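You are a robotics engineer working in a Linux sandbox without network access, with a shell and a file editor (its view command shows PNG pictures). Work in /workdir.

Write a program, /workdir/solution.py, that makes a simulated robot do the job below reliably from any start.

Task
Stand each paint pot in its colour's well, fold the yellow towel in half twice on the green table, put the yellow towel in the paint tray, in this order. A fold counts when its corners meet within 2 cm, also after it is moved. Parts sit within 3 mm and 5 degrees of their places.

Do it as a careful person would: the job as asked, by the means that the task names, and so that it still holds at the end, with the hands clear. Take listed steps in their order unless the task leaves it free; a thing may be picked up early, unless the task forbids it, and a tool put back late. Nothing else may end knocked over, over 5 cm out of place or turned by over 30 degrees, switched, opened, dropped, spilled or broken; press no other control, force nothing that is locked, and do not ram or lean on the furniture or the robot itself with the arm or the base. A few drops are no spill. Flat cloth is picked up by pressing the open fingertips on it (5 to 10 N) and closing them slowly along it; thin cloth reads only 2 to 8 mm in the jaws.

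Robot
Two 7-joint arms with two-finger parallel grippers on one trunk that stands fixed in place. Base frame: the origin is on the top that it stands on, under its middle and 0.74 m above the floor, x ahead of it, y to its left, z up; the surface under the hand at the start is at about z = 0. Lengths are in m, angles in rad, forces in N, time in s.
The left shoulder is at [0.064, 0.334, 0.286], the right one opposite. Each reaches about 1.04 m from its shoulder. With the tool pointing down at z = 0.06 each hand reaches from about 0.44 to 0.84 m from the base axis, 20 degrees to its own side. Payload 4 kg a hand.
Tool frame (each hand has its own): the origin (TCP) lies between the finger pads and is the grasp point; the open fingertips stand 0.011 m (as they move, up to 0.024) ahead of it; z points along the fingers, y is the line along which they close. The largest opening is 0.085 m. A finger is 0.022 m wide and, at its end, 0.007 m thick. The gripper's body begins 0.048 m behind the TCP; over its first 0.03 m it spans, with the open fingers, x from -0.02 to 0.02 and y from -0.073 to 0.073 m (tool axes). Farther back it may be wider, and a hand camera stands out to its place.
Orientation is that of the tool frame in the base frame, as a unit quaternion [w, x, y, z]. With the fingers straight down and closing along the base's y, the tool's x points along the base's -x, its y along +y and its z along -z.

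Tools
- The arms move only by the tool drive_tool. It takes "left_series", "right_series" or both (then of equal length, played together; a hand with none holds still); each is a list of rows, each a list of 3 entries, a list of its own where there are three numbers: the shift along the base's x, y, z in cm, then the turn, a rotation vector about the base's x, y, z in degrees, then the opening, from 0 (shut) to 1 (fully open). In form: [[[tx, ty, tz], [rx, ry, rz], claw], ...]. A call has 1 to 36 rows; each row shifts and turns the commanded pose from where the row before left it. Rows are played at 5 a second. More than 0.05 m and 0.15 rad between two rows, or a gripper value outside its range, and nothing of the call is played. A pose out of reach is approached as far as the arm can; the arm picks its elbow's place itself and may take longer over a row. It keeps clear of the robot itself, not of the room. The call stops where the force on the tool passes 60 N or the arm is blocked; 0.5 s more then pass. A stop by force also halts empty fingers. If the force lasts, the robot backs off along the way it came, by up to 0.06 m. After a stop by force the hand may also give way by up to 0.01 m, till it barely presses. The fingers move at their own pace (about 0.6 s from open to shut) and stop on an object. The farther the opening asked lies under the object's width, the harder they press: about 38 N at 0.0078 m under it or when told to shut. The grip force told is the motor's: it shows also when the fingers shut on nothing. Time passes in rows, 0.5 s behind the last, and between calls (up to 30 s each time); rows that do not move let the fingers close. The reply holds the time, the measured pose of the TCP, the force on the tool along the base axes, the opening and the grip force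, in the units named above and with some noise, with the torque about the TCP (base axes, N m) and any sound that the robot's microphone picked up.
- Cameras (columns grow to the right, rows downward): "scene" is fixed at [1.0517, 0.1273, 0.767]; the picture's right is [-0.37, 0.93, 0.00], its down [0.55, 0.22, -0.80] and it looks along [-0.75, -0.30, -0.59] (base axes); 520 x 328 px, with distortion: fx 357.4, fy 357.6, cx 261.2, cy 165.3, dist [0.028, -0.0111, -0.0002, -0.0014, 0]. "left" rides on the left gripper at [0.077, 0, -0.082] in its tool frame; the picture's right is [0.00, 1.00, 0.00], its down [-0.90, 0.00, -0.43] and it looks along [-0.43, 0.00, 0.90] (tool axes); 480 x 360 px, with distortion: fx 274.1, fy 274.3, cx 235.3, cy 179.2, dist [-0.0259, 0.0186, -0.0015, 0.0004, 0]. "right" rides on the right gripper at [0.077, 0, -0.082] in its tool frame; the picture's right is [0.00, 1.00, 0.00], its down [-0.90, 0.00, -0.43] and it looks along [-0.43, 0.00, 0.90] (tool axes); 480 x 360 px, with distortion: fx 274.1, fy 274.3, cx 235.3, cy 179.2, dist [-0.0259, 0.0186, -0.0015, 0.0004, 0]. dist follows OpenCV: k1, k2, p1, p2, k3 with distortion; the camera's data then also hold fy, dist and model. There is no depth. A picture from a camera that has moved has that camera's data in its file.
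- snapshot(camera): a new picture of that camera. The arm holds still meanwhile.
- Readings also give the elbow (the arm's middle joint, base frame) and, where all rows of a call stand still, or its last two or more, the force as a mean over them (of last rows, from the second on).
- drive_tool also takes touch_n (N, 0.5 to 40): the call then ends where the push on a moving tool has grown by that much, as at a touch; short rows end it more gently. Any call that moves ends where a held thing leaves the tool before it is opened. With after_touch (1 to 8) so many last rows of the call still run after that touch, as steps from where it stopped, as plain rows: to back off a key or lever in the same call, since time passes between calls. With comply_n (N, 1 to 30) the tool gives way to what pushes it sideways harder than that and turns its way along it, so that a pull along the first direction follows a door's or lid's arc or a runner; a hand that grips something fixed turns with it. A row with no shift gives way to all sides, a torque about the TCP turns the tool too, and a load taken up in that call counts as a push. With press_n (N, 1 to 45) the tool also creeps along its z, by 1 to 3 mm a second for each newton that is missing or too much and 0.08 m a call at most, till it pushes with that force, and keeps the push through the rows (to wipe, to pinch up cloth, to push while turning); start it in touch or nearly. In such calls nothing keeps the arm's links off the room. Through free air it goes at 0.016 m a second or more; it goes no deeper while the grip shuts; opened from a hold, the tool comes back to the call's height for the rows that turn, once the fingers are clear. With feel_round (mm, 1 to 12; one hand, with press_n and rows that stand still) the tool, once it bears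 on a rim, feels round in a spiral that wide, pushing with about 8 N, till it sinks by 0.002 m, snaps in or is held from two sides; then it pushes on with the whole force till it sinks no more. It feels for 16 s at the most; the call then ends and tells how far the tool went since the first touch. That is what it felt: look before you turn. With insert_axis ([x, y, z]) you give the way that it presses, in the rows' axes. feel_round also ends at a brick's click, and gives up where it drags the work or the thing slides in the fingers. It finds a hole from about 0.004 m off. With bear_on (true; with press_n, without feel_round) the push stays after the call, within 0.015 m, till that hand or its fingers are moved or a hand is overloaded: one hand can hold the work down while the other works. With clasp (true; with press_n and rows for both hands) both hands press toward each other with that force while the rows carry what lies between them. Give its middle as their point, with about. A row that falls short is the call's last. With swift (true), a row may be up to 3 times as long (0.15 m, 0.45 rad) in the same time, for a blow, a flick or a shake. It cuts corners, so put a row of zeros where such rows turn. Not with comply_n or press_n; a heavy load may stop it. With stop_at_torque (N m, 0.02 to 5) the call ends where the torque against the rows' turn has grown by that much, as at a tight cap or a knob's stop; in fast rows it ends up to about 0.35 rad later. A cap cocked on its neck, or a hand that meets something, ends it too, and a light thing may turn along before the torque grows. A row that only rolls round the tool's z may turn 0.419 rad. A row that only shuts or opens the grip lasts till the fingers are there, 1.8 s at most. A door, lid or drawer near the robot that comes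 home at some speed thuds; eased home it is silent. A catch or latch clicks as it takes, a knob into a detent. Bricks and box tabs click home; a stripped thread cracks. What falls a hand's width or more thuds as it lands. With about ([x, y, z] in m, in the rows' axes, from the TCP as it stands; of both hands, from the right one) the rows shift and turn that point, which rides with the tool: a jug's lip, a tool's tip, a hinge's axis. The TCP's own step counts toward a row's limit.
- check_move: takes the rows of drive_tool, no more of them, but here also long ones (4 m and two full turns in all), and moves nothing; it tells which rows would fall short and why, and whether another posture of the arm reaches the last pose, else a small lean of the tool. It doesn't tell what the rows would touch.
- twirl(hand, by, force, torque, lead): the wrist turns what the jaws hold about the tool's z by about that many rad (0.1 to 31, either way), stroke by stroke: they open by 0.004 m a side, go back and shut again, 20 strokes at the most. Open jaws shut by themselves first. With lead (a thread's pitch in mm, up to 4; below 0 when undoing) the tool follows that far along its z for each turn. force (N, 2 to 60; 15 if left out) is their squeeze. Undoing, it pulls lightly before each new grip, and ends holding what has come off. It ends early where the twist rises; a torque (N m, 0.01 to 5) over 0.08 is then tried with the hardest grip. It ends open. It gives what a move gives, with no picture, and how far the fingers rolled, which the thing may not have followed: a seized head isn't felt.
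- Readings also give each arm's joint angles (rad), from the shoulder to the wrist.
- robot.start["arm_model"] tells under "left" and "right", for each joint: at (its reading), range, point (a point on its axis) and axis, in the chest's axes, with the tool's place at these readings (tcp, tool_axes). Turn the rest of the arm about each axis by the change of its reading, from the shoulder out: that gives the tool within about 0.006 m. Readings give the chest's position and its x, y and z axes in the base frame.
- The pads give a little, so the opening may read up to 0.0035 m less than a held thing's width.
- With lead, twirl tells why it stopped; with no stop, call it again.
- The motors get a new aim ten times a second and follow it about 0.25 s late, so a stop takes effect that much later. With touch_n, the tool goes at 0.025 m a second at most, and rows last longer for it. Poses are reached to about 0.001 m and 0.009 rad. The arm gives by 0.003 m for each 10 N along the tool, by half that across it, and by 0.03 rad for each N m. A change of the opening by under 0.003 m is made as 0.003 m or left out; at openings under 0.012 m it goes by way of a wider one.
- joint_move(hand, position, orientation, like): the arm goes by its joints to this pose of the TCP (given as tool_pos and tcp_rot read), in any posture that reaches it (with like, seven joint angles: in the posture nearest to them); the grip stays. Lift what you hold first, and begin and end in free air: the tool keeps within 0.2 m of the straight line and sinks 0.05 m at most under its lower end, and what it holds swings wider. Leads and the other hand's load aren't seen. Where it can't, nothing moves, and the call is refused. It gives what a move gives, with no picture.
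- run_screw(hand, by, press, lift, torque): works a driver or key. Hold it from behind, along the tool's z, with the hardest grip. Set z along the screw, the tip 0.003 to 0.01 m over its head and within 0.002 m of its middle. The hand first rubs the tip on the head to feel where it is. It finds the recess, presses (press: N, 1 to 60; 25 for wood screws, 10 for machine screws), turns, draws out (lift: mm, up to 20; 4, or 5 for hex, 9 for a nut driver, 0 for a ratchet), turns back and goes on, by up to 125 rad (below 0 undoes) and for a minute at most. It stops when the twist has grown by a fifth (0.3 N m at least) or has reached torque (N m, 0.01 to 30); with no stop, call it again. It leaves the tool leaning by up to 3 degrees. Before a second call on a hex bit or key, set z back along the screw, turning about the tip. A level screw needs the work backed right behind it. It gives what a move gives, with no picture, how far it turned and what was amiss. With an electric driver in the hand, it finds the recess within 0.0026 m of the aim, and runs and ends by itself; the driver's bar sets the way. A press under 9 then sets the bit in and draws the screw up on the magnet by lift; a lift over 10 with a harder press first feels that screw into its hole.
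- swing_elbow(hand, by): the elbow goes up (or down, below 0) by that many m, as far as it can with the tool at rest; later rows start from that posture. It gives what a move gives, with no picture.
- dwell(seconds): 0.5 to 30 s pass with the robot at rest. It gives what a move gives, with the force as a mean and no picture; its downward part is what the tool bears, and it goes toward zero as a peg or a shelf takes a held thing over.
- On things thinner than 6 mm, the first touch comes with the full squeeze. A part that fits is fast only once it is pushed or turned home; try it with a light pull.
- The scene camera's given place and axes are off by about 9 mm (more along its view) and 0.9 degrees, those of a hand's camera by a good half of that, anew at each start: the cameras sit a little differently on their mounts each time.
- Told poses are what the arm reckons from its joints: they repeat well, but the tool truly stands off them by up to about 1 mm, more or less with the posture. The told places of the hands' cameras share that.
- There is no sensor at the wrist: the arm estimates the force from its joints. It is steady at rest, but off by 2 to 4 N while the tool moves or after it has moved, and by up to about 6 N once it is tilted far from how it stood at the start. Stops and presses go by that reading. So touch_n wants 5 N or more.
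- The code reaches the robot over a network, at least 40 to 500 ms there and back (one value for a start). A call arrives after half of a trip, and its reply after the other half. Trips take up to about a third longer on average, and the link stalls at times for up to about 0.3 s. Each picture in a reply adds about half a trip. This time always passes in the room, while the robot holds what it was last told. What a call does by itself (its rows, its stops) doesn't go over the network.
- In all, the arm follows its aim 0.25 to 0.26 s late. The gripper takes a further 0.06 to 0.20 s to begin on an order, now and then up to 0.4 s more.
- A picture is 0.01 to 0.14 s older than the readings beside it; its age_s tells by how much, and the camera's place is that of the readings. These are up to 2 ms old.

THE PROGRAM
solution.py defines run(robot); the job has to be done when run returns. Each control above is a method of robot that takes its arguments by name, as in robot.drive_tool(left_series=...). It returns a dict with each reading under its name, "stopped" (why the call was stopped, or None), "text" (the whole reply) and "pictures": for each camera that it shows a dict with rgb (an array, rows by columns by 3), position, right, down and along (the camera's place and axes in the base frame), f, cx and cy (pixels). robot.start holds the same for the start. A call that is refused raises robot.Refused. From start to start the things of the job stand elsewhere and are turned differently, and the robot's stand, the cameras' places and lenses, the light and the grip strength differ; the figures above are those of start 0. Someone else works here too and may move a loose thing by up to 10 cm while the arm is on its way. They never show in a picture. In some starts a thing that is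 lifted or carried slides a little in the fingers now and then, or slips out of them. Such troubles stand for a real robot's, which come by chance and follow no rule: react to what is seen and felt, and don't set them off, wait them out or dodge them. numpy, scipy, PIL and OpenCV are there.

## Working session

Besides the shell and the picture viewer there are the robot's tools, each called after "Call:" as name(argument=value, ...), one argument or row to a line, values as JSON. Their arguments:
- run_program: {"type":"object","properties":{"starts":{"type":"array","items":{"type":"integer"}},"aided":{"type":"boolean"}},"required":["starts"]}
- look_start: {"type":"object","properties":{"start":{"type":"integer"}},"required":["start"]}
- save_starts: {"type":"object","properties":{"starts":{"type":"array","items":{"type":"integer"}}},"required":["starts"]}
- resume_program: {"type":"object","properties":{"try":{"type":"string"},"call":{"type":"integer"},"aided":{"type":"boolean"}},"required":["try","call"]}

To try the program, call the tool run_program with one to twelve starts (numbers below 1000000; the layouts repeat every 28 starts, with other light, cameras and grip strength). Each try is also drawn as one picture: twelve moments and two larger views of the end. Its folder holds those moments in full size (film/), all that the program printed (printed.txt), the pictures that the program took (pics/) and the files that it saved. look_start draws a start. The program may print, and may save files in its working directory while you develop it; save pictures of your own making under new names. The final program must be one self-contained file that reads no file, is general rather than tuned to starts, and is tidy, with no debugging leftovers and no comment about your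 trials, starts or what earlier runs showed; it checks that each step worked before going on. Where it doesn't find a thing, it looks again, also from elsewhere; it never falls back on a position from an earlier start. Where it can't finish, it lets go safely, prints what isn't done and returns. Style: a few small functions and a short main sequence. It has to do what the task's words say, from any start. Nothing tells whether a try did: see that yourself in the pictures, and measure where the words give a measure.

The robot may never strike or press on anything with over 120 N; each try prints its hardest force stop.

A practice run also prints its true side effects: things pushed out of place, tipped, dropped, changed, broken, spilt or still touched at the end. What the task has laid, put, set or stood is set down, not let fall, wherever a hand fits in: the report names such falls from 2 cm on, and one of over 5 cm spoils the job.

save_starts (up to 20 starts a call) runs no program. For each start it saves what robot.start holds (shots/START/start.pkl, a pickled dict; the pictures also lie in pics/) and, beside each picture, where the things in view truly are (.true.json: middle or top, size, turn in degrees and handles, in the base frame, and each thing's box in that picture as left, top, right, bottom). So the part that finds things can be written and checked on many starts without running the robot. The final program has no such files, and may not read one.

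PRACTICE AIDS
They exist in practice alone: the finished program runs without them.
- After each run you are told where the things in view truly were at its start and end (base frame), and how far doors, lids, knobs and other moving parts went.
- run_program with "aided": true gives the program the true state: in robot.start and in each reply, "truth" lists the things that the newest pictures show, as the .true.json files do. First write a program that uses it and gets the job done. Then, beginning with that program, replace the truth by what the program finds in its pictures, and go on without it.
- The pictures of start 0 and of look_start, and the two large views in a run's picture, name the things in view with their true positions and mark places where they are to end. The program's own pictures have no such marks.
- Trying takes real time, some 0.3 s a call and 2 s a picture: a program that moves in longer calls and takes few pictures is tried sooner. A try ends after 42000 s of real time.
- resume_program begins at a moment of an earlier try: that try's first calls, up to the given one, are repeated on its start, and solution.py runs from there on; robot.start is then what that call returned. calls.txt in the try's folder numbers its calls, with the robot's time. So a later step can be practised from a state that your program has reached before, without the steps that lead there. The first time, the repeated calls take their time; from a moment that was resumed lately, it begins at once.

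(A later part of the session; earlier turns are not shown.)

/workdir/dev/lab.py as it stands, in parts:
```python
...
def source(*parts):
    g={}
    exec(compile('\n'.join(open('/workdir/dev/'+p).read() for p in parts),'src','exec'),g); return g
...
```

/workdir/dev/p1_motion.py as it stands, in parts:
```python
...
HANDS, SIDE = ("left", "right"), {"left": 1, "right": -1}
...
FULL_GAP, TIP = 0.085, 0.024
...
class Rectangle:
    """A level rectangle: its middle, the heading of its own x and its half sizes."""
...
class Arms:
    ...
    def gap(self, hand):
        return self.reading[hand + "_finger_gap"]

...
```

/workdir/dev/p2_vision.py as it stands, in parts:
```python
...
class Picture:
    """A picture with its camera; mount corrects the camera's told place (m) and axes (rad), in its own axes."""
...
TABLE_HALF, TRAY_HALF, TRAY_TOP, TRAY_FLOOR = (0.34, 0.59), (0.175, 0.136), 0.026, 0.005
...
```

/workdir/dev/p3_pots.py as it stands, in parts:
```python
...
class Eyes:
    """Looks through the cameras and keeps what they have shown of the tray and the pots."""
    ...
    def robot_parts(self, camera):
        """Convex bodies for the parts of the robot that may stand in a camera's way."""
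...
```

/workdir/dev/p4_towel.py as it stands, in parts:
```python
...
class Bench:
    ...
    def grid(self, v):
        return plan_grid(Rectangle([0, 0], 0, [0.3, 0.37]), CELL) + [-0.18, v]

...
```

```bash
cd /workdir; for s in 61 29; do echo == $s; grep -E "^(CAL|MOVED|LOWER|SEATED|SEARCH|  edges 15|TRAY False|Not done)" runs/017_start$s/log.txt | cut -c1-150 | head -90; done
```

```text
== 61
  edges 15 [ 0.2865  0.1093 -0.0153] share 0.98 1991
  edges 15 [0.2484 0.1093 0.005 ] share 0.89 1875
  edges 15 [0.3245 0.1093 0.0099] share 0.87 1967
CAL tray [ 0.2865  0.1093 -0.0153] table [ 0.1622 -0.2     0.0409] front [ 0.2158 -0.309 ] mounts [ 0.0013 -0.0013  0.0023  0.0003  0.0029 -0.0001] [-
LOWER False [  0.1287   0.0091   0.0551 179.9847  15.3129   0.    ] [-0.0005  0.0001  0.0205 -0.3221  0.3156  0.0693]
LOWER False [  0.1291   0.0092   0.0556 179.9847  14.9746   0.    ] [-0.0001  0.0001  0.0204 -0.22   -0.0278 -0.0309]
TRAY False [ 0.2863  0.1088 -0.0003]
LOWER True [  0.3717  -0.4402   0.0523 164.9393   0.4546  -0.0601] [-0.0007 -0.0004  0.0002  0.1304  0.2714  0.3115]
  edges 15 [0.2923 0.1072 0.9117] share 0.97 1998
  edges 15 [0.2542 0.1065 0.9613] share 0.87 1897
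  edges 15 [0.3303 0.1078 0.938 ] share 0.85 1985
CAL tray [0.2923 0.1072 0.9117] table [ 0.1617 -0.2    -0.0659] front [ 0.2044 -0.3109] mounts [ 0.002  -0.0012  0.0023 -0.0005  0.0045 -0.0029] [-0.0
SEARCH black [ 0.3716 -0.4404]
MOVED black False [ 0.372 -0.441  0.024  0.   ] t=184
LOWER False [  0.1371   0.0043   0.0538 180.9117  10.9313   0.    ] [-0.0004  0.0006  0.0143  0.2396  0.2047 -0.0029]
LOWER False [  0.139    0.0049   0.0545 180.9117  12.5295   0.    ] [-0.0004 -0.      0.0215  0.0355  0.3262  0.222 ]
LOWER False [  0.1419   0.0039   0.0538 180.9117  10.3443   0.    ] [ 0.0001  0.0011  0.0143  0.2476 -0.3611  0.1013]
SEATED [0] True [0]
MOVED black True [0.148 0.007 0.029 0.   ] t=237
LOWER True [  0.1888   0.0077   0.0579 180.7734 -11.3684   0.    ] [-0.0001 -0.0003 -0.0007 -0.0987 -0.1107  0.1625]
SEATED [1] True [0, 1]
MOVED green True [0.184 0.007 0.029 0.   ] t=260
LOWER False [  0.2175   0.0076   0.053  180.689   28.6143   0.    ] [-0.      0.0007  0.0217  0.132   0.0975 -0.0264]
LOWER False [  0.2175   0.0079   0.0535 180.689   28.3994   0.    ] [-0.0004  0.      0.0211  0.164   0.2005  0.0992]
SEATED [2] True [0, 1, 2]
MOVED teal True [0.228 0.005 0.029 0.   ] t=312
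LOWER True [  0.2662   0.0068   0.0565 181.4695   0.4033   0.    ] [ 0.     -0.      0.0003  0.3643  0.0531  0.1219]
SEATED [3] True [0, 1, 2, 3]
MOVED blue True [0.265 0.006 0.029 0.   ] t=342
SEARCH purple None
LOWER False [  0.2982   0.0076   0.0524 181.5111  10.5299   0.    ] [-0.0005  0.0003  0.0136 -0.0135 -0.0894  0.0218]
LOWER False [  0.2992   0.0082   0.0536 181.5111  12.8941   0.    ] [ 0.0003 -0.0002  0.0217 -0.2398 -0.0369  0.028 ]
LOWER False [  0.302    0.0021   0.0527 181.5111  13.3857   0.    ] [-0.0008 -0.0002  0.0213  0.2029  0.1699 -0.1425]
LOWER True [  0.4502  -0.5915   0.0515 150.3441  -0.1694  -0.1922] [ 0.0003 -0.0006  0.0004 -0.2513  0.1914 -0.1696]
  edges 15 [0.4206 0.1045 1.1083] share 0.53 1271
  edges 15 [0.3825 0.1038 1.1557] share 0.64 1354
  edges 15 [0.4584 0.1051 1.2117] share 0.37 1166
CAL tray [0.3825 0.1038 1.1557] table [ 0.1617 -0.2    -0.1086] front [ 0.113  -0.3067] mounts [ 0.0015 -0.0014  0.0026  0.      0.0035 -0.0053] [-0.0
SEARCH purple [ 0.4499 -0.5915]
MOVED purple False [ 0.449 -0.591  0.024  0.   ] t=473
LOWER False [  0.3795   0.0034   0.0543 181.1557  16.3573   0.    ] [-0.0001  0.0004  0.0208  0.0267  0.1928  0.172 ]
LOWER False [  0.3794   0.0032   0.0539 181.1557  16.4936   0.    ] [-0.0001 -0.0003  0.0214 -0.1603  0.0608 -0.3182]
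LOWER False [  0.3828  -0.0004   0.0538 181.1557  16.2633   0.    ] [-0.0011  0.0006  0.0207  0.112   0.4189 -0.0459]
LOWER True [  0.4484  -0.5931   0.0512 149.8753   1.7271   0.2469] [ 0.0002  0.0002 -0.0002  0.4724 -0.0009  0.0071]
  edges 15 [ 0.4307  0.0949 -0.2413] share 0.53 1290
  edges 15 [ 0.3928  0.0952 -0.2913] share 0.67 1378
  edges 15 [ 0.4686  0.0947 -0.1877] share 0.36 1183
CAL tray [ 0.3928  0.0952 -0.2913] table [ 0.1617 -0.2    -0.0911] front [ 0.1104 -0.2952] mounts [ 0.0015 -0.0014  0.0025  0.0003  0.0034 -0.0063] [-
SEARCH purple [ 0.4484 -0.5928]
MOVED purple False [ 0.448 -0.593  0.024  0.   ] t=612
SEARCH pink None
LOWER True [  0.4365  -0.0045   0.0565 179.7087 -24.2193   0.    ] [ 0.0001  0.0005 -0.0002 -0.1737 -0.0183 -0.0173]
SEATED [5] True [0, 1, 2, 3, 5]
MOVED pink True [ 0.43  -0.004  0.029  0.   ] t=645
TRAY False [ 0.3929  0.0952 -0.1884]
LOWER True [  0.1377  -0.6248   0.052  105.1144  -0.3213  -0.0426] [ 0.0001  0.0008 -0.0001 -0.3227 -0.2027  0.3015]
  edges 15 [ 0.4308  0.0949 -0.3957] share 0.39 1118
  edges 15 [ 0.3927  0.0954 -0.2947] share 0.62 1206
  edges 15 [ 0.4686  0.0949 -0.2585] share 0.43 1032
CAL tray [ 0.3927  0.0954 -0.2947] table [ 0.1617 -0.2    -0.079 ] front [ 0.1106 -0.2953] mounts [ 0.0014 -0.0014  0.0024  0.0001  0.0031 -0.0053] [ 
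SEARCH red [ 0.1374 -0.6246]
MOVED red False [ 0.137 -0.622  0.024  0.   ] t=758
TRAY False [ 0.3927  0.0954 -0.2947]
LOWER True [  0.1379  -0.6256   0.0522 104.9552  -0.8733  -0.1964] [ 0.      0.0001  0.0001 -0.2512  0.0906 -0.068 ]
  edges 15 [ 0.4307  0.0949 -0.3901] share 0.40 1113
  edges 15 [ 0.3927  0.0953 -0.3304] share 0.61 1202
  edges 15 [ 0.4685  0.0948 -0.2717] share 0.42 1024
CAL tray [ 0.3927  0.0953 -0.3304] table [ 0.1615 -0.2    -0.1682] front [ 0.1105 -0.2956] mounts [ 0.0015 -0.0011  0.0023 -0.0001  0.0032 -0.0059] [-
SEARCH red [ 0.1373 -0.6252]
MOVED red False [ 0.137 -0.622  0.024  0.   ] t=870
TRAY False [ 0.3927  0.0953 -0.3304]
LOWER True [  0.3588  -0.5336   0.0514 150.0929  -0.0296  -0.1107] [ 0.0009  0.      0.     -0.3621  0.221  -0.0598]
  edges 15 [ 0.4308  0.095  -0.3821] share 0.39 1117
  edges 15 [ 0.3928  0.0954 -0.3436] share 0.61 1203
  edges 15 [ 0.4687  0.0949 -0.2871] share 0.43 1028
CAL tray [ 0.3928  0.0954 -0.3436] table [ 0.1615 -0.2    -0.1342] front [ 0.1106 -0.2955] mounts [ 0.0013 -0.0015  0.0024  0.0008  0.0032 -0.006 ] [-
SEARCH orange [ 0.3585 -0.5336]
MOVED orange False [ 0.358 -0.533  0.024  0.   ] t=979
== 29
  edges 15 [ 0.2863  0.11   -0.1215] share 0.97 2025
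  edges 15 [ 0.2482  0.1101 -0.0799] share 0.88 1943
  edges 15 [ 0.3243  0.11   -0.0984] share 0.86 1989
CAL tray [ 0.2863  0.11   -0.1215] table [ 0.1615 -0.2098  0.0222] front [ 0.2159 -0.3193] mounts [-0.0014  0.0012  0.0016 -0.0006  0.0029 -0.003 ] [-
SEARCH black None
LOWER True [  0.1332   0.0087   0.0599 179.8785  -0.1142   0.    ] [ 0.0006 -0.      0.0004 -0.1077 -0.0004  0.0002]
SEATED [0] True [0]
MOVED black True [0.134 0.008 0.029 0.   ] t=96
LOWER False [  0.1713   0.0088   0.0605 179.7618   0.5735   0.    ] [-0.0004 -0.0007  0.0084  0.0095 -0.1149  0.1137]
LOWER False [  0.1625   0.0056   0.0647 179.7618  16.3847   0.    ] [-0.0008  0.0007  0.0211 -0.2344 -0.1734 -0.0673]
LOWER False [  0.1622   0.0038   0.063  179.7618  17.0986   0.    ] [ 0.0004  0.0008  0.0227 -0.2182  0.0368  0.0471]
  edges 15 [0.2855 0.1019 1.8913] share 0.98 1897
  edges 15 [0.2475 0.1006 1.921 ] share 0.88 1845
  edges 15 [0.3235 0.1032 1.8857] share 0.85 1882
CAL tray [0.2855 0.1019 1.8913] table [ 0.1619 -0.2098  0.114 ] front [ 0.206 -0.318] mounts [-0.0013  0.0019  0.0013 -0.0025  0.0028 -0.0005] [-0.002
SEARCH green [ 0.4734 -0.2527]
MOVED green False [ 0.493 -0.215  0.016 90.   ] t=235
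LOWER True [  0.408   -0.0971   0.0481 105.      60.7334   0.    ] [-0.0004  0.0001 -0.0005 -0.3525  0.1309 -0.2562]
MOVED green True [ 0.411 -0.11   0.024  0.   ] t=262
LOWER True [  0.1757  -0.003    0.0572 181.8913   0.2923   0.    ] [ 0.0004  0.0001 -0.0001  0.1724  0.2763  0.2394]
SEATED [1] True [0, 1]
MOVED green True [ 0.175 -0.003  0.029  0.   ] t=284
LOWER True [  0.2156  -0.0014   0.0574 181.7852 -12.7244   0.    ] [-0.0006 -0.0001  0.0043 -0.0603 -0.0198  0.0379]
SEATED [2] True [0, 1, 2]
MOVED teal True [ 0.212 -0.002  0.029  0.   ] t=310
LOWER True [  0.2479  -0.0008   0.0566 181.7734  12.4266   0.    ] [ 0.0006  0.      0.0002  0.0675 -0.1381 -0.0324]
SEATED [3] True [0, 1, 2, 3]
MOVED blue True [ 0.25  -0.001  0.029  0.   ] t=343
LOWER False [  0.2822  -0.0001   0.0572 181.9526  14.3519   0.    ] [ 0.0001  0.0007  0.0221 -0.3537  0.1275 -0.1434]
LOWER False [  0.2821   0.0003   0.0571 181.9526  14.3166   0.    ] [ 0.0001  0.0001  0.022   0.1009  0.0507 -0.2032]
LOWER False [  0.2869  -0.0039   0.0558 181.9526  15.0727   0.    ] [ 0.0005  0.0003  0.0231 -0.2496  0.2184 -0.2339]
LOWER True [  0.4463  -0.7195   0.0517 134.9717   0.1058  -0.0439] [0.0007 0.0002 0.0045 0.2555 0.511  0.0376]
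  edges 15 [0.2965 0.094  2.4132] share 0.97 1520
  edges 15 [0.2585 0.0924 2.4314] share 0.83 1516
  edges 15 [0.3345 0.0957 2.4327] share 0.80 1448
CAL tray [0.2965 0.094  2.4132] table [ 0.1621 -0.2098  0.1736] front [ 0.1927 -0.3112] mounts [-0.0016  0.0022  0.0011 -0.0032  0.0019 -0.0002] [-0.0
SEARCH purple [ 0.446  -0.7192]
MOVED purple False [ 0.445 -0.718  0.024  0.   ] t=477
LOWER False [  0.2944  -0.0077   0.0529 182.4132  15.5827   0.    ] [ 0.0004  0.0005  0.0226  0.0115 -0.408  -0.0239]
LOWER False [  0.2943  -0.0074   0.0534 182.4132  15.3294   0.    ] [ 0.0005  0.0003  0.0219 -0.1698  0.3085 -0.5013]
LOWER False [  0.2987  -0.0117   0.0539 182.4132  22.3361   0.    ] [-0.0002  0.0003  0.0211 -0.0745  0.3962  0.0025]
LOWER True [  0.4457  -0.7172   0.052  135.081    2.3002   0.1651] [ 0.001  -0.0004  0.0015 -0.1    -0.2304  0.3412]
  edges 15 [0.4186 0.0925 1.2747] share 0.53 1294
  edges 15 [0.3806 0.0917 1.2859] share 0.66 1389
  edges 15 [0.4566 0.0933 1.273 ] share 0.37 1186
CAL tray [0.3806 0.0917 1.2859] table [ 0.1626 -0.2098  0.2974] front [ 0.1152 -0.3024] mounts [-0.0017  0.0013  0.001  -0.0013  0.001   0.0026] [-0.0
SEARCH purple [ 0.4461 -0.7176]
MOVED purple False [ 0.44  -0.711  0.024  0.   ] t=619
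LOWER True [  0.4208  -0.0091   0.0568 181.2859   0.4384   0.    ] [-0.0001  0.0001  0.0001 -0.1391  0.0177  0.2337]
SEATED [5] True [0, 1, 2, 3, 5]
MOVED pink True [ 0.42  -0.009  0.029  0.   ] t=649
TRAY False [0.3811 0.0914 1.1134]
LOWER True [  0.2367  -0.6623   0.0521 120.4098   0.3408  -0.3271] [ 0.0002 -0.0003  0.0038  0.0984  0.1995 -0.1136]
  edges 15 [0.4189 0.0922 1.1044] share 0.39 1123
  edges 15 [0.3808 0.0914 1.1032] share 0.62 1209
  edges 15 [0.4568 0.0929 1.1585] share 0.43 1030
CAL tray [0.3808 0.0914 1.1032] table [ 0.1622 -0.2098  0.1862] front [ 0.1156 -0.3024] mounts [-0.0018  0.0013  0.0008 -0.0005  0.0014  0.0004] [-0.0
SEARCH red [ 0.236  -0.6617]
MOVED red False [ 0.237 -0.662  0.024  0.   ] t=756
TRAY False [0.3808 0.0914 1.1032]
LOWER True [  0.2375  -0.6624   0.0516 120.2572   1.4504   0.2242] [ 0.     -0.0001  0.     -0.2571  0.1988 -0.1179]
  edges 15 [0.419  0.0923 1.0903] share 0.39 1124
  edges 15 [0.3809 0.0915 1.0423] share 0.61 1211
  edges 15 [0.4568 0.093  1.1431] share 0.43 1031
CAL tray [0.3809 0.0915 1.0423] table [ 0.1617 -0.2098  0.0504] front [ 0.1152 -0.3032] mounts [-0.0016  0.0017  0.0014 -0.0013  0.002  -0.0009] [-0.0
SEARCH red [ 0.2374 -0.6621]
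MOVED red False [ 0.238 -0.662  0.024  0.   ] t=869
TRAY False [0.3809 0.0915 1.0423]
LOWER True [  0.2419  -0.5249   0.0527 135.058  -12.0022   0.1194] [ 0.0003  0.0002 -0.0001  0.1095 -0.2589 -0.0301]
  edges 15 [0.4189 0.0923 1.143 ] share 0.40 1123
  edges 15 [0.381  0.0914 1.0831] share 0.62 1209
  edges 15 [0.4569 0.0929 1.14  ] share 0.42 1035
CAL tray [0.381  0.0914 1.0831] table [ 0.1621 -0.1948  0.1228] front [ 0.1157 -0.2878] mounts [-0.0015  0.0015  0.0008 -0.001   0.0016 -0.0006] [-0.0
SEARCH orange [ 0.2422 -0.5248]
MOVED orange False [ 0.241 -0.523  0.024  0.   ] t=979
```

```bash
cd /workdir; for s in 39 90 92; do echo == $s; grep -E -B12 -A3 "^SEATED \[0, 1, 2, 3, 4, 5, 6, 7, 8\] False" runs/017_start$s/log.txt | cut -c1-150 | grep -E "seat score|SEATED|snap" | head -24; done; cat dev/lab.py | head -50
```

```text
== 39
[165] snap left 
  seat score 0.40 [0.1335 0.0589 0.0285]
  seat score 0.62 [0.17   0.0591 0.0285]
  seat score 0.62 [0.209  0.0588 0.0285]
  seat score 0.68 [0.2466 0.0583 0.0285]
  seat score 0.74 [0.2846 0.0584 0.0285]
  seat score 0.78 [0.3226 0.0579 0.0285]
  seat score 0.90 [0.3609 0.0576 0.0285]
  seat score 0.74 [0.3979 0.0577 0.0285]
  seat score 0.00 [0.4356 0.0575 0.0285]
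SEATED [0, 1, 2, 3, 4, 5, 6, 7, 8] False [0, 1, 2, 3, 4, 5, 6, 7]
[166] snap scene 
== 90
[213] snap left 
  seat score 0.39 [0.3844 0.3361 0.0285]
  seat score 0.60 [0.4103 0.31   0.0285]
  seat score 0.60 [0.4371 0.2825 0.0285]
  seat score 0.67 [0.4645 0.2563 0.0285]
  seat score 0.70 [0.4914 0.2286 0.0285]
  seat score 0.74 [0.5176 0.2016 0.0285]
  seat score 0.89 [0.5443 0.1746 0.0285]
  seat score 0.80 [0.5707 0.1478 0.0285]
  seat score 0.00 [0.5977 0.1209 0.0285]
SEATED [0, 1, 2, 3, 4, 5, 6, 7, 8] False [0, 1, 2, 3, 4, 5, 6, 7]
[214] snap scene 
== 92
[154] snap left 
  seat score 0.50 [0.134  0.4092 0.0285]
  seat score 0.60 [0.1715 0.4092 0.0285]
  seat score 0.61 [0.2101 0.41   0.0285]
  seat score 0.66 [0.2481 0.4104 0.0285]
  seat score 0.67 [0.2864 0.4094 0.0285]
  seat score 0.72 [0.3242 0.4105 0.0285]
  seat score 0.82 [0.3616 0.41   0.0285]
  seat score 0.79 [0.4002 0.4098 0.0285]
  seat score 0.00 [0.4387 0.4108 0.0285]
SEATED [0, 1, 2, 3, 4, 5, 6, 7, 8] False [0, 1, 2, 3, 4, 5, 6, 7]
[155] snap scene 
import sys,glob,pickle,json,re
sys.path.insert(0,'/workdir/dev')
from viz import *
import numpy as np
np.set_printoptions(precision=4,suppress=True,linewidth=200)
def source(*parts):
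    g={}
    exec(compile('\n'.join(open('/workdir/dev/'+p).read() for p in parts),'src','exec'),g); return g
def start(n):
    s=pickle.load(open(f'/workdir/shots/{n}/start.pkl','rb'))
    s['truths']={c:json.load(open(f'/workdir/shots/{n}/pics/000_{c}.true.json'))['things'] for c in ('scene','left','right')}
    return s
NAMES='yellow orange red pink purple blue teal green black'.split()
def true_tray(truth):
    t=[t for t in truth if t['name']=='paint tray' and 'centre' in t]
    return None if not t else np.r_[t[0]['centre'][:2],t[0]['yaw']-90]
def true_pots(truth): return {t['name'].split()[0]:t for t in truth if 'paint pot' in t['name']}
```

```bash
cd /workdir; cat > dev/t_seat.py <<'E'
from lab import *
g=source('p1_motion.py','p2_vision.py','p3_pots.py'); globals().update(g)
def load(d,n):
    s=pickle.load(open(glob.glob(f'{d}/s{n:03d}_*.pkl')[0],'rb')); s['pic']['rgb']=cv2.imdecode(s['png'],1)[:,:,::-1].copy()
    cal=pickle.load(open(d+'/cal.pkl','rb'))
    class A(Arms):
        def __init__(a): a.reading=s['reading']; a.opening={k:min(1,a.gap(k)/FULL_GAP) for k in HANDS}; a.things={}
    e=Eyes(A()); e.palette=cal['palette']; e.tray=Rectangle(cal['tray'][:2],cal['tray'][2],TRAY_HALF)
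    return e,Picture(s['pic'],cal['mounts'].get(s['camera']),e.robot_parts(s['camera'])),s
if __name__=='__main__':
    ims=[]
    for st,n in ((39,165),(90,213),(92,154)):
        e,p,s=load(f'runs/017_start{st}',n)
        im=p.data['rgb'][:,:,::-1].copy(); im[p.clear==0]//=2; ims.append(im)
    cv2.imwrite('viz/a.png',grid(ims,3))
E
cd /workdir; PYTHONPATH=dev python3 dev/t_seat.py
```

```text
Traceback (most recent call last):
  File "/workdir/dev/t_seat.py", line 1, in <module>
    from lab import *
  File "/workdir/dev/lab.py", line 3, in <module>
    from viz import *
  File "/workdir/dev/viz.py", line 1, in <module>
    import numpy as np, cv2, json, pickle
ModuleNotFoundError: No module named 'cv2'
```

View /workdir/viz/a.png

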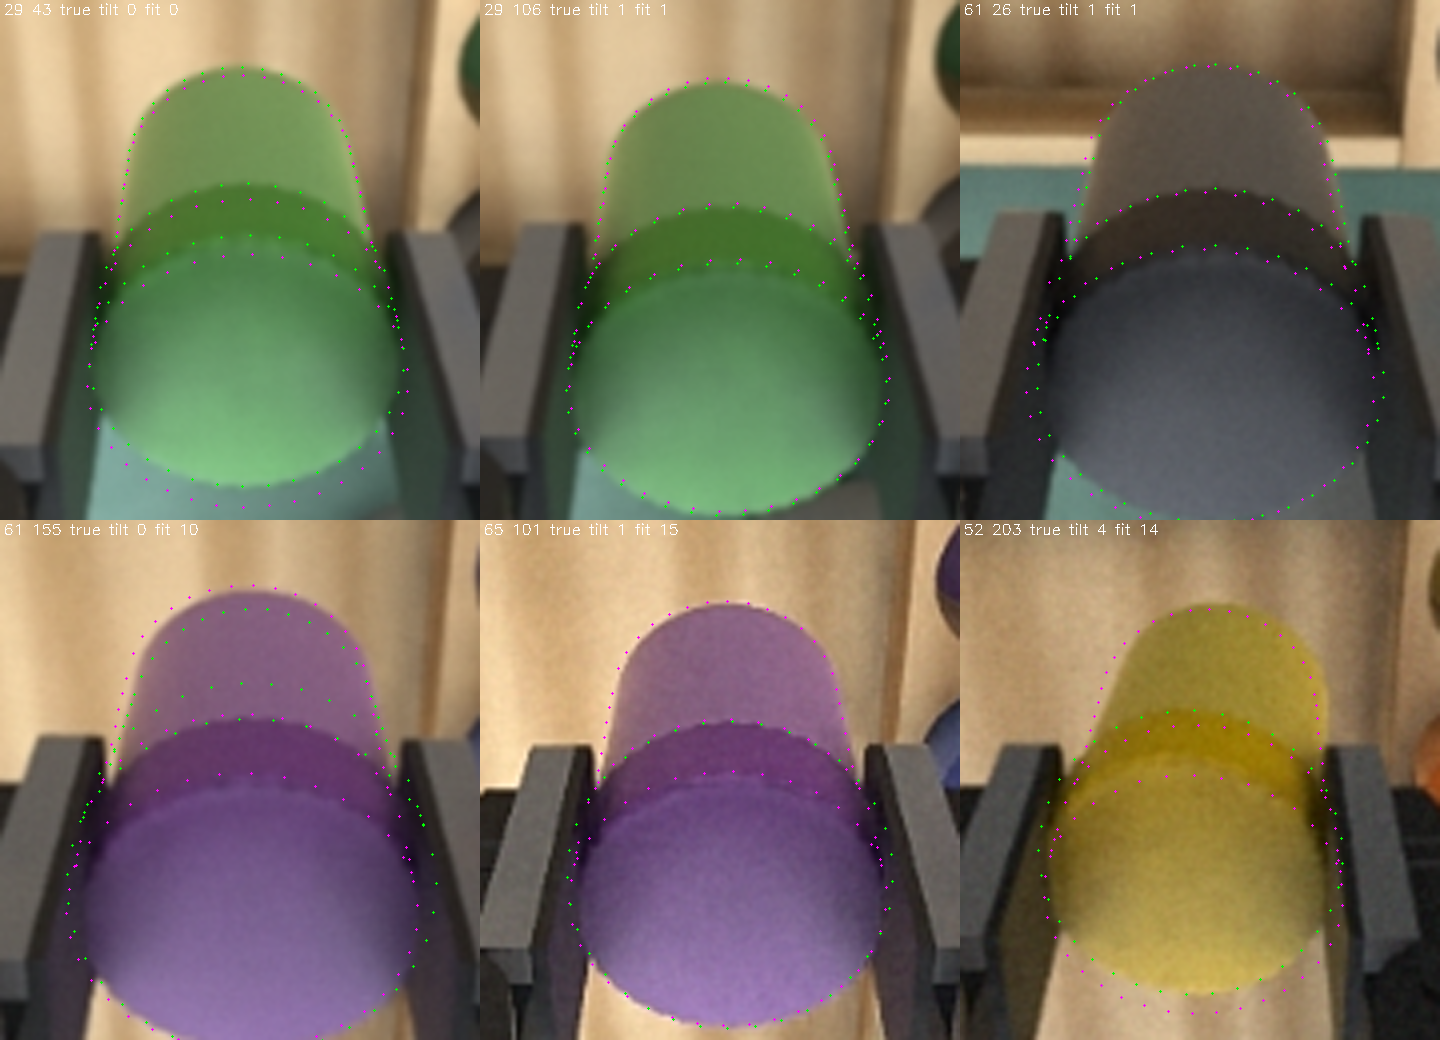

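```bash
cd /workdir; python3 dev/t_seat.py
```

```text
(no output)
```

View /workdir/viz/a.png

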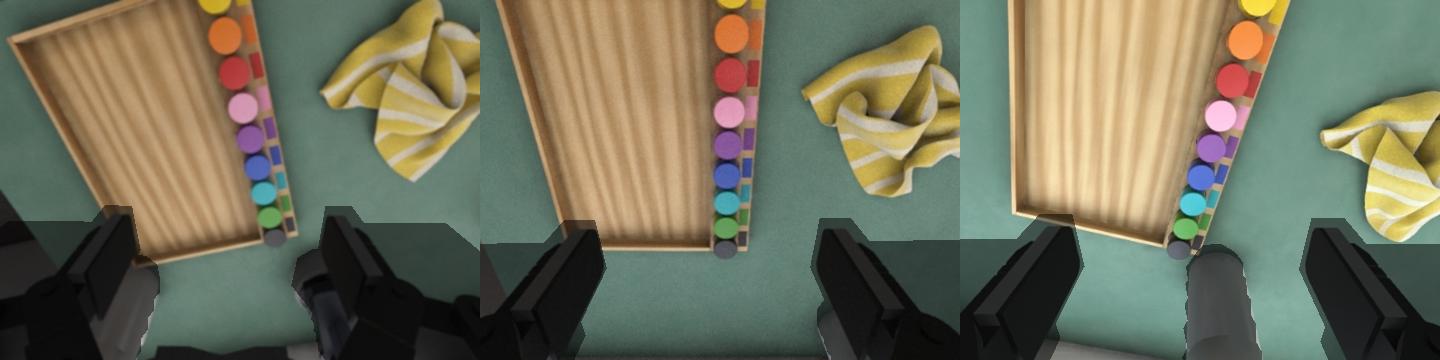

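```bash
cd /workdir; grep -n -E "MOVED|PLAN|SEARCH|CONFIRM" runs/017_start90/log.txt | cut -c1-190 | head -30; sed -n '/PLAN black/,/MOVED black/p' runs/017_start90/log.txt | cut -c1-220 | head -24
```

```text
38:SEARCH black None
111:MOVED black False [ 0.178 -0.316  0.024  0.   ] t=236
112:SEARCH black None
124:PLAN black (np.float64(4.1), 'left', array([  0.181,  -0.316,   0.052, 165.   , -12.   ,   0.   ]), array([  0.385,   0.334,   0.057, 134.674, -12.   ,   0.   ]), array([0., 0., 1.]))
129:CONFIRM black True [ 0.1776 -0.3167  0.0235] [0. 0. 1.] true [ 0.178 -0.316  0.024  0.   ]
149:MOVED black True [0.384 0.336 0.029 0.   ] t=307
150:PLAN green None
151:MOVED green False [-0.077 -0.066  0.024  0.   ] t=307
152:PLAN green None
153:MOVED green False [-0.077 -0.066  0.024  0.   ] t=307
154:PLAN teal (np.float64(1.4), 'left', array([  0.234,  -0.165,   0.052, 105.   ,   0.   ,   0.   ]), array([  0.436,   0.282,   0.057, 134.576,   0.   ,   0.   ]), array([0., 0., 1.]))
158:CONFIRM teal True [ 0.2354 -0.1635  0.0235] [0. 0. 1.] true [ 0.236 -0.163  0.024  0.   ]
178:MOVED teal True [0.437 0.282 0.029 0.   ] t=328
179:PLAN blue (np.float64(1.3), 'left', array([  0.293,  -0.109,   0.052, 120.   ,   0.   ,   0.   ]), array([  0.464,   0.255,   0.057, 134.67 ,   0.   ,   0.   ]), array([0., 0., 1.]))
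183:CONFIRM blue True [ 0.2927 -0.1091  0.0235] [0. 0. 1.] true [ 0.293 -0.108  0.024  0.   ]
203:MOVED blue True [0.464 0.256 0.029 0.   ] t=351
204:PLAN purple (np.float64(1.3), 'left', array([ 0.093, -0.128,  0.052, 90.   ,  0.   ,  0.   ]), array([  0.491,   0.228,   0.057, 134.648,   0.   ,   0.   ]), array([0., 0., 1.]))
208:CONFIRM purple True [ 0.0914 -0.1306  0.0235] [0. 0. 1.] true [ 0.092 -0.13   0.024  0.   ]
228:MOVED purple True [0.492 0.229 0.029 0.   ] t=373
229:PLAN pink (np.float64(4.1), 'left', array([-0.054, -0.22 ,  0.052, 45.   , 12.   ,  0.   ]), array([  0.516,   0.203,   0.057, 134.647,  12.   ,   0.   ]), array([0., 0., 1.]))
233:CONFIRM pink True [-0.0548 -0.2232  0.0235] [0. 0. 1.] true [-0.054 -0.223  0.024  0.   ]
253:MOVED pink True [0.518 0.202 0.029 0.   ] t=396
254:PLAN red (np.float64(1.6), 'left', array([  0.168,  -0.231,   0.052, 120.   ,   0.   ,   0.   ]), array([  0.545,   0.175,   0.057, 134.677,   0.   ,   0.   ]), array([0., 0., 1.]))
258:CONFIRM red True [ 0.1679 -0.2323  0.0235] [0. 0. 1.] true [ 0.169 -0.231  0.024  0.   ]
278:MOVED red True [0.545 0.175 0.029 0.   ] t=417
279:PLAN orange (np.float64(3.7), 'left', array([  0.115,   0.057,   0.052, 165.   , -12.   ,   0.   ]), array([  0.572,   0.146,   0.057, 134.621, -12.   ,   0.   ]), array([0., 0., 1.]))
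283:CONFIRM orange True [0.1118 0.0569 0.0235] [0. 0. 1.] true [0.113 0.059 0.024 0.   ]
303:MOVED orange True [0.572 0.148 0.029 0.   ] t=438
304:PLAN yellow (np.float64(2.6), 'left', array([ 0.004, -0.097,  0.052, 75.   ,  0.   ,  0.   ]), array([  0.597,   0.121,   0.057, 134.504,   0.   ,   0.   ]), array([0., 0., 1.]))
308:CONFIRM yellow True [ 0.0048 -0.0953  0.0235] [0. 0. 1.] true [ 0.006 -0.095  0.024  0.   ]
PLAN black (np.float64(4.1), 'left', array([  0.181,  -0.316,   0.052, 165.   , -12.   ,   0.   ]), array([  0.385,   0.334,   0.057, 134.674, -12.   ,   0.   ]), array([0., 0., 1.]))
[92] t=276.5 r=962 R 15  [0.2006, -0.6287, 0.2807] F [0.7, 0.6, -0.7] gap 0.0852 q [0.0, 0.2, 1.4, 1.9, -0.2, 1.2, 0.3]  
[94] t=288.2 r=997 L 30  [0.1804, -0.3154, 0.1126] F [0.4, -0.7, -0.2] gap 0.0532 q [1.2, 1.1, -0.3, 0.6, 0.1, 1.5, -1.1]  
[95] snap left 
NOTED [('black', np.float64(0.8)), ('pink', np.float64(2.2)), ('red', np.float64(1.5))]
CONFIRM black True [ 0.1776 -0.3167  0.0235] [0. 0. 1.] true [ 0.178 -0.316  0.024  0.   ]
[96] t=289.6 r=1003 L 2  [0.18, -0.3173, 0.0816] F [0.9, -1.7, 0.1] gap 0.0532 q [1.2, 1.2, -0.3, 0.7, 0.1, 1.4, -1.1]  
[97] t=291.6 r=1009 L 7 {'touch_n': 10} [0.1795, -0.3175, 0.0518] F [0.0, -1.4, 0.0] gap 0.0532 q [1.2, 1.2, -0.3, 0.7, 0.1, 1.4, -1.1]  
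[98] t=293.3 r=1016 L 1  [0.1794, -0.3175, 0.0518] F [-0.1, -1.4, 0.1] gap 0.0332 q [1.2, 1.2, -0.3, 0.7, 0.1, 1.4, -1.1]  
[99] t=299.5 r=1042 L 24  [0.4249, 0.3724, 0.1184] F [1.0, -1.3, -0.4] gap 0.0332 q [-0.3, 0.5, -0.4, 1.9, 0.4, 0.9, 0.4]  
[100] snap left 
HELD [0.004  0.     0.0281] [-0.2079  0.     -0.9781] -> [ 0.0001  0.0006 -0.    ] [-0.0028 -0.      0.0006]
  edges 3 [  0.5614   0.2985 -45.4363] share 1.00 103
TRAY True [  0.5614   0.2985 -45.4363]
[101] t=301.7 r=1054 L 3  [0.3838, 0.3345, 0.0838] F [2.3, -1.9, -0.8] gap 0.0332 q [-0.2, 0.6, -0.4, 2.1, 0.5, 0.8, 0.3]  
[102] t=302.7 r=1057 L 1  [0.3849, 0.3357, 0.0835] F [2.4, -2.2, -0.8] gap 0.0332 q [-0.2, 0.6, -0.4, 2.1, 0.5, 0.8, 0.3]  
[103] t=304.5 r=1067 L 6 {'touch_n': 10} [0.3848, 0.3348, 0.0561] F [0.2, -0.4, 7.6] gap 0.0332 q [-0.2, 0.6, -0.4, 2.1, 0.5, 0.7, 0.2]  
LOWER True [  0.3846   0.335    0.0568 134.6739 -12.1624   0.    ] [ 0.0002 -0.0002 -0.0007  0.0117  0.0583  0.2029]
[104] t=305.9 r=1074 L 1  [0.3847, 0.3346, 0.0561] F [1.3, -1.0, -0.9] gap 0.0528 q [-0.2, 0.6, -0.4, 2.1, 0.5, 0.7, 0.2]  
[105] t=307.3 r=1079 L 3  [0.3849, 0.3349, 0.1153] F [0.3, -1.9, -0.4] gap 0.0528 q [-0.2, 0.5, -0.4, 2.0, 0.4, 0.9, 0.3]  
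[106] snap left 
  edges 3 [  0.5615   0.2985 -45.424 ] share 0.97 78
TRAY True [  0.5615   0.2985 -45.424 ]
  seat score 0.59 [0.3829 0.3351 0.0285]
```

```bash
cd /workdir; cat dev/p1_motion.py
```

```text
"""Stand the paint pots in their wells, fold the towel twice and lay it in the tray."""
from collections import namedtuple
from contextlib import suppress
from itertools import product

import cv2
import numpy as np
from scipy import ndimage
from scipy.optimize import least_squares
from scipy.spatial.transform import Rotation

# A pose is [x, y, z, yaw, tilt, roll] in m and degrees. At yaw 0 the fingers close along the base's y and
# the camera is on the -x side; tilt leans the hand about the closing line (below 0: to the camera's side), and
# roll leans it across that line.

HANDS, SIDE = ("left", "right"), {"left": 1, "right": -1}
SHOULDER = {"left": np.array([0.06, 0.33, 0.286]), "right": np.array([0.06, -0.33, 0.286])}
UPPER_ARM, FOREARM, HAND_LENGTH = 0.4208, 0.3143, 0.3095
FULL_GAP, TIP = 0.085, 0.024
TRAVEL_Z = 0.16


class GiveUp(Exception):
    """A step cannot be finished."""


# ---------------------------------------------------------------- small geometry

def wrap(degrees):
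    return (degrees + 180.0) % 360.0 - 180.0


def unit(v):
    return v / np.maximum(np.linalg.norm(v, axis=-1, keepdims=True), 1e-9)


def heading(v):
    return np.degrees(np.arctan2(v[..., 1], v[..., 0]))


def direction(degrees):
    return np.stack([np.cos(np.radians(degrees)), np.sin(np.radians(degrees))], -1)


def left_of(v):
    return np.stack([-v[..., 1], v[..., 0]], -1)


def distance(a, b):
    return np.linalg.norm(np.asarray(a) - np.asarray(b), axis=-1)


def pose_at(xy, z, yaw, tilt=0.0, roll=0.0):
    return np.array([xy[0], xy[1], z, yaw, tilt, roll], float)


def at_height(pose, z):
    return pose_at(pose, z, *pose[3:])


def lifted(pose, by):
    return at_height(pose, pose[2] + by)


def tool_axes(poses):
    """Rotation matrices whose columns are the tool's x, y and z."""
    turns = Rotation.from_euler("ZYX", np.reshape(poses[..., 3:], (-1, 3)), degrees=True)
    return turns.as_matrix().reshape(poses.shape[:-1] + (3, 3)) * [-1, 1, -1]


def tool_angles(axes, near):
    """Yaw, tilt and roll of a tool frame, with the yaw in the same turn as near."""
    angles = Rotation.from_matrix(axes * [-1, 1, -1]).as_euler("ZYX", degrees=True)
    angles[..., 0] = near + wrap(angles[..., 0] - near)
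    return angles


def finger_length(opening):
    """How far the fingertips stand ahead of the TCP; they swing back as they open."""
    return TIP - 0.053 * (1 - np.sqrt(1 - np.clip(0.746 * np.asarray(opening) - 0.088, 0, 1) ** 2))


def with_tips_at(poses, opening=0.0):
    """The poses that bring the fingertips, not the TCP, to the given places."""
    poses = np.array(poses, float)
    poses[..., :3] -= finger_length(opening) * tool_axes(poses)[..., 2]
    return poses


# ---------------------------------------------------------------- the arms' reach and room

def balls_along(a, b, count, radius):
    """Balls [x, y, z, r] on the line from a to b."""
    a, b = np.asarray(a, float)[..., None, :], np.asarray(b, float)[..., None, :]
    centres = a + (b - a) * np.linspace(0, 1, count)[:, None]
    return np.concatenate([centres, np.full(centres.shape[:-1] + (1,), radius)], -1)


TRUNK = np.vstack([balls_along([-0.008, 0, 0.1], [-0.17, 0, 0.9], 22, 0.028),
                   balls_along([-0.09, 0, 0.082], [0.04, 0, 0.082], 6, 0.034), [[0, 0, 0.02, 0.052]]]
                  + [balls_along(s * [1, 1, 0], s - [0, 0, 0.1], 6, 0.05) for s in SHOULDER.values()]
                  + [balls_along(s - [0, 0, 0.05], s, 2, 0.062) for s in SHOULDER.values()])


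def hand_balls(opening):
    """The hand in its tool frame: six balls for the fingers, then body, cameras and wrist."""
    half = opening * FULL_GAP / 2
    sides = [[0, half + 0.003, 0.013, 0.011], [0, half + 0.009, -0.01, 0.013], [0, half + 0.014, -0.036, 0.018],
             [0, 0.045, -0.07, 0.028], [0.06, 0.025, -0.17, 0.03]]
    middle = [[0.085, 0, -0.092, 0.028], [0, 0, -0.09, 0.04], [0, 0, -0.14, 0.047], [0, 0, -0.19, 0.047],
              [0, 0, -0.25, 0.05], [0, 0, -HAND_LENGTH, 0.06]]
    return np.array([[x, s * y, z, r] for x, y, z, r in sides for s in (1, -1)] + middle)


def carried(poses, local):
    """Points or balls of the tool frame in the base frame."""
    centres = poses[..., None, :3] + np.einsum("...ij,kj->...ki", tool_axes(poses), local[:, :3])
    return np.concatenate([centres, np.broadcast_to(local[:, 3:], centres.shape[:-1] + local[0, 3:].shape)], -1)


def posture(hand, poses):
    """Elbow, wrist and the least angle (degrees) that a joint has to spare, with the elbow up."""
    axes = tool_axes(poses)
    wrist = poses[..., :3] - HAND_LENGTH * axes[..., 2]
    reach = wrist - SHOULDER[hand]
    span = np.linalg.norm(reach, axis=-1)
    outward = unit(reach * [1, 1, 0])
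    lift = np.arcsin(reach[..., 2] / span) + np.arccos(
        np.clip((UPPER_ARM ** 2 + span ** 2 - FOREARM ** 2) / (2 * UPPER_ARM * span), -1, 1))
    elbow = SHOULDER[hand] + UPPER_ARM * (np.cos(lift)[..., None] * outward + np.sin(lift)[..., None] * [0, 0, 1])
    forearm = unit(wrist - elbow)
    hinge = unit(np.cross(forearm, axes[..., 2]))

    def angle(a, b):
        return np.degrees(np.arccos(np.clip(np.sum(a * b, -1), -1, 1)))

    elbow_bend, wrist_bend = angle(unit(elbow - SHOULDER[hand]), forearm), angle(forearm, axes[..., 2])
    spare = [143 - elbow_bend, elbow_bend - 20, 114 - wrist_bend, wrist_bend - 12,
             166 - angle(hinge, -axes[..., 1]), 120 - angle(hinge, np.cross([0, 0, 1], outward)),
             165 - np.abs(heading(outward))]
    return elbow, wrist, np.min(spare, 0)


def arm_balls(hand, poses, opening, elbow=None):
    """Balls that cover the hand (first 16), the forearm (5) and the upper arm (5)."""
    planned_elbow, wrist, _ = posture(hand, poses)
    elbow = planned_elbow if elbow is None else elbow
    return np.concatenate([carried(poses, hand_balls(opening)),
                           balls_along(wrist + 0.2 * (elbow - wrist), elbow, 5, 0.055),
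                           balls_along(elbow + 0.15 * (SHOULDER[hand] - elbow),
                                       elbow + 0.85 * (SHOULDER[hand] - elbow), 5, 0.055)], -2)


def ball_gap(a, b):
    """The least gap between two sets of balls."""
    gaps = distance(a[..., :, None, :3], b[..., None, :, :3]) - a[..., :, None, 3] - b[..., None, :, 3]
    return gaps.min((-1, -2), initial=1.0)


class Rectangle:
    """A level rectangle: its middle, the heading of its own x and its half sizes."""

    def __init__(self, middle, yaw, half):
        self.middle, self.yaw, self.half = np.array(middle, float), float(yaw), np.array(half, float)
        self.axes = np.array([direction(self.yaw), direction(self.yaw + 90.0)])

    def local(self, xy):
        return (np.asarray(xy)[..., :2] - self.middle) @ self.axes.T

    def world(self, local):
        return self.middle + np.asarray(local) @ self.axes

    def place(self):
        return np.r_[self.middle, self.yaw]

    def corners(self):
        return self.world(self.half * [[-1, -1], [1, -1], [1, 1], [-1, 1]])

    def depth(self, xy):
        """How far inside the points lie; below 0 outside."""
        return (self.half - np.abs(self.local(xy))).min(-1)


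class Arms:
    """Moves the hands, and keeps them off the trunk, each other, the wall and the things on the table."""

    def __init__(self, robot):
        self.robot = robot
        self.reading = dict(robot.start)
        self.opening = {hand: min(1.0, self.gap(hand) / FULL_GAP) for hand in HANDS}
        self.table = None
        self.things = {}
        self.load = {}
        self.random = np.random.default_rng(0)

    def gap(self, hand):
        return self.reading[hand + "_finger_gap"]

    def pose(self, hand):
        """Where the hand is; its yaw is counted so that it follows the last joint without a jump."""
        w, x, y, z = self.reading[hand + "_tcp_rot"]
        axes, position = Rotation.from_quat([x, y, z, w]).as_matrix(), np.array(self.reading[hand + "_tool_pos"])
        last_joint = np.degrees(self.reading[hand + "_joint angles"][6]) * -SIDE[hand]
        bearing = heading(position - HAND_LENGTH * axes[:, 2] - SHOULDER[hand])
        return np.r_[position, tool_angles(axes, bearing + 180 + last_joint)]

    def tips(self, hand):
        pose = self.pose(hand)
        return pose[:3] + finger_length(self.opening[hand]) * tool_axes(pose)[:, 2]

    @staticmethod
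    def bearing(hand, poses):
        return heading(poses[..., :3] - HAND_LENGTH * tool_axes(poses)[..., 2] - SHOULDER[hand])

    def twist(self, hand, poses):
        """How far the last joint is turned from its middle."""
        return wrap(poses[..., 3] - self.bearing(hand, poses) - 180)

    def unwound(self, hand, pose):
        """The same pose with the yaw that the last joint can take."""
        return pose_at(pose, pose[2], self.bearing(hand, pose) + 180 + self.twist(hand, pose), *pose[4:])

    def room(self, hand, poses, opening=None, ignore=(), other=None):
        """For each pose the least clearance in m; a joint near its end counts 1 mm a degree.

        other gives the other hand's poses; by default it stays where it is, with False it is left out."""
        poses = np.atleast_2d(poses)
        balls = arm_balls(hand, poses, self.opening[hand] if opening is None else opening)
        gaps = [posture(hand, poses)[2] / 1000, ball_gap(balls[:, :21], TRUNK) - 0.005,
                ball_gap(balls[:, :14], balls[:, 21:]), (balls[:, 6:, 2] - balls[:, 6:, 3]).min(1) - 0.012]
        partner = other_hand(hand)
        if other is None:
            elbow = np.array(self.reading[partner + "_elbow"])
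            gaps.append(ball_gap(balls, arm_balls(partner, self.pose(partner), self.opening[partner], elbow)) - 0.02)
        elif other is not False:
            gaps.append(ball_gap(balls, arm_balls(partner, np.atleast_2d(other), self.opening[partner])) - 0.01)
        things = [b for name, b in self.things.items() if name not in ignore]
        if things:
            gaps.append(ball_gap(balls[:, :16], np.vstack(things)))
        if hand in self.load:
            gaps.append(ball_gap(carried(poses, self.load[hand]), np.vstack(things + [TRUNK])))
        if self.table is not None:
            sill = np.where(balls[..., 2] - balls[..., 3] < 0.14, 0.045, 0.005)
            local = self.table.local(balls)
            gaps.append((local[..., 0] + self.table.half[0] - balls[..., 3] - sill).min(1))
            gaps.append((self.table.half[1] + 0.25 - np.abs(local[..., 1])).min(1))
        return np.min(gaps, 0)

    def line(self, start, goal, count):
        return start + (goal - start) * np.linspace(0, 1, count + 1)[1:, None]

    def arc(self, hand, start, goal):
        """Poses from start to goal that swing about the arm's own foot."""
        ends = np.array([start, goal])
        offset = ends[:, :2] - SHOULDER[hand][:2]
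        ends[:, 0], ends[:, 1] = np.linalg.norm(offset, axis=1), heading(offset)
        change = np.abs(ends[1] - ends[0])
        length = np.linalg.norm([change[0], change[2], np.radians(change[1]) * ends[:, 0].max()])
        poses = self.line(ends[0], ends[1], int(max(length / 0.048, np.linalg.norm(change[3:]) / 7.5)) + 1)
        poses[:, :2] = SHOULDER[hand][:2] + poses[:, :1] * direction(poses[:, 1])
        return poses

    def route(self, hand, goal, lowest=TRAVEL_Z):
        """A clear way to goal: up, round about at a safe height, and down."""
        start, goal = self.pose(hand), self.unwound(hand, goal)
        first, last = at_height(start, max(start[2], lowest)), at_height(goal, max(goal[2], lowest))
        rise = self.line(start, first, int(np.ceil((first[2] - start[2]) / 0.048)))
        fall = self.line(last, goal, int(np.ceil((last[2] - goal[2]) / 0.048)))
        allowed = min(0.0, self.room(hand, np.array([start, first, last])).min() - 0.003)
        found = []
        for attempt in range(400):
            vias = [self.via(hand, first, last, lowest) for _ in range((attempt > 0) + (attempt > 60))]
            stops = [first] + vias + [last]
            path = np.vstack([self.arc(hand, a, b) for a, b in zip(stops, stops[1:])])
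            if self.room(hand, path).min() >= allowed:
                found.append(path)
                if attempt == 0 or len(found) == 6:
                    break
        if found:
            return np.vstack([rise, min(found, key=lambda path: len(path) + 100 * path[:, 2].mean()), fall])
        return None

    def via(self, hand, start, goal, lowest):
        pose = start + (goal - start) * self.random.uniform(0.05, 0.95)
        swing = heading(pose[:2] - SHOULDER[hand][:2]) + self.random.normal(0, 20)
        xy = SHOULDER[hand][:2] + self.random.uniform(0.15, 0.55) * direction(swing)
        return self.unwound(hand, pose_at(xy, lowest + 0.28 * self.random.uniform() ** 3,
                                          pose[3] + self.random.normal(0, 30), *pose[4:] * self.random.uniform()))

    def play(self, paths, openings=None, **options):
        """Drives the hands through lists of poses, a row for each; returns why it stopped, if it did."""
        count = max(len(path) for path in paths.values())
        series, stopped = {}, None
        for hand, path in paths.items():
            path = np.vstack([self.pose(hand), path] + [path[-1:]] * (count - len(path)))
            grips = np.broadcast_to((openings or {}).get(hand, self.opening[hand]), count)
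            turns = Rotation.from_matrix(tool_axes(path))
            shifts, turns = 100 * np.diff(path[:, :3], axis=0), (turns[1:] * turns[:-1].inv()).as_rotvec(degrees=True)
            series[hand] = [[shift.round(3).tolist(), turn.round(3).tolist(), float(grip)]
                            for shift, turn, grip in zip(shifts, turns, grips)]
        for row in range(0, count, 36):
            reply = self.robot.drive_tool(**{h + "_series": s[row:row + 36] for h, s in series.items()}, **options)
            self.reading.update(reply)
            self.opening.update({hand: rows[row:row + 36][-1][2] for hand, rows in series.items()})
            stopped = reply["stopped"] or next((key for key in reply if "out of reach" in key), None)
            if stopped:
                break
        return stopped

    def straight(self, stops, step=0.045):
        """Rows along straight lines through each hand's stops, the hands keeping time with each other."""
        chains = {h: np.array([self.pose(h)] + [self.unwound(h, p) for p in poses]) for h, poses in stops.items()}
        changes = np.abs([np.diff(chain, axis=0) for chain in chains.values()])
        counts = np.maximum(np.linalg.norm(changes[..., :3], axis=-1) / step,
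                            changes[..., 3:].sum(-1) / 8.4).max(0).astype(int) + 1
        return {hand: np.vstack([self.line(a, b, n) for a, b, n in zip(chain, chain[1:], counts)])
                for hand, chain in chains.items()}

    def leaning(self, hand, tips, yaw, aside):
        """The fingertips at a place, the hand leaning aside (degrees, [x, y]) and along its arm as the joints need."""
        leans = aside + np.outer(sorted(range(-48, 61, 3), key=abs), -unit(tips[:2] - SHOULDER[hand][:2]))
        turns = Rotation.from_rotvec(np.c_[left_of(leans), np.zeros(len(leans))], degrees=True)
        axes = turns.as_matrix() @ tool_axes(pose_at(tips, 0, yaw))
        poses = with_tips_at(np.c_[np.tile(tips, (len(leans), 1)), tool_angles(axes, yaw)])
        return poses[np.argmax(np.minimum(posture(hand, poses)[2], 8))]

    def pair_room(self, paths):
        return min(self.room(h, path, other=paths.get(other_hand(h))).min() for h, path in paths.items())

    def move(self, hand, *stops, step=0.045, opening=None, **options):
        return self.play(self.straight({hand: stops}, step), None if opening is None else {hand: opening}, **options)

    def grip(self, openings):
        return self.play(self.straight({hand: [self.pose(hand)] for hand in openings}), openings)

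    def travel(self, hand, goal, opening=None, lowest=TRAVEL_Z):
        path = self.route(hand, goal, lowest)
        if path is None:
            return "no clear way"
        return self.play({hand: path}, None if opening is None else {hand: opening})

    def untwist(self, hand):
        """Brings the elbow back over the arm's foot when it has drifted aside."""
        if abs(self.reading[hand + "_joint angles"][2]) < 0.45 or self.tips(hand)[2] < 0.07:
            return
        pose, side = self.pose(hand), SIDE[hand]
        (elbow, wrist, _), bearing = posture(hand, pose), self.bearing(hand, pose)
        upper, fore = unit(elbow - SHOULDER[hand]), unit(wrist - elbow)
        like = [-side * np.radians(bearing), np.arcsin(upper[:2] @ direction(bearing)), 0, np.arccos(upper @ fore), 0,
                np.arccos(fore @ tool_axes(pose)[:, 2]), -side * np.radians(self.twist(hand, pose))]
        try:
            self.reading.update(self.robot.joint_move(hand=hand, position=self.reading[hand + "_tool_pos"],
                                                      orientation=self.reading[hand + "_tcp_rot"],
                                                      like=[float(angle) for angle in like]))
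        except self.robot.Refused:
            pass

    def go(self, hand, goal, opening=None, lowest=TRAVEL_Z):
        """Takes an empty hand to goal with the other one out of its way; returns why it did not get there."""
        self.rest(other_hand(hand))
        self.untwist(hand)
        stopped = self.travel(hand, goal, opening, lowest)
        if stopped:
            self.travel(hand, self.rest_pose(hand))
            self.untwist(hand)
            stopped = self.travel(hand, goal, opening, lowest)
        return stopped

    def rest_pose(self, hand):
        """Out of the other arm's way, to its own side."""
        side = SIDE[hand]
        poses = np.array([pose_at(SHOULDER[hand][:2] + reach * direction(side * swing), 0.28, side * swing + 180)
                          for swing in (65, 50, 35, 20, 5) for reach in (0.33, 0.27)])
        return poses[np.argmax(self.room(hand, poses, other=False) > 0.004)]

    def rest(self, hand):
        if distance(self.pose(hand)[:3], self.rest_pose(hand)[:3]) > 0.05:
            self.travel(hand, self.rest_pose(hand))
            self.untwist(hand)


def other_hand(hand):
    return HANDS[1 - HANDS.index(hand)]
```

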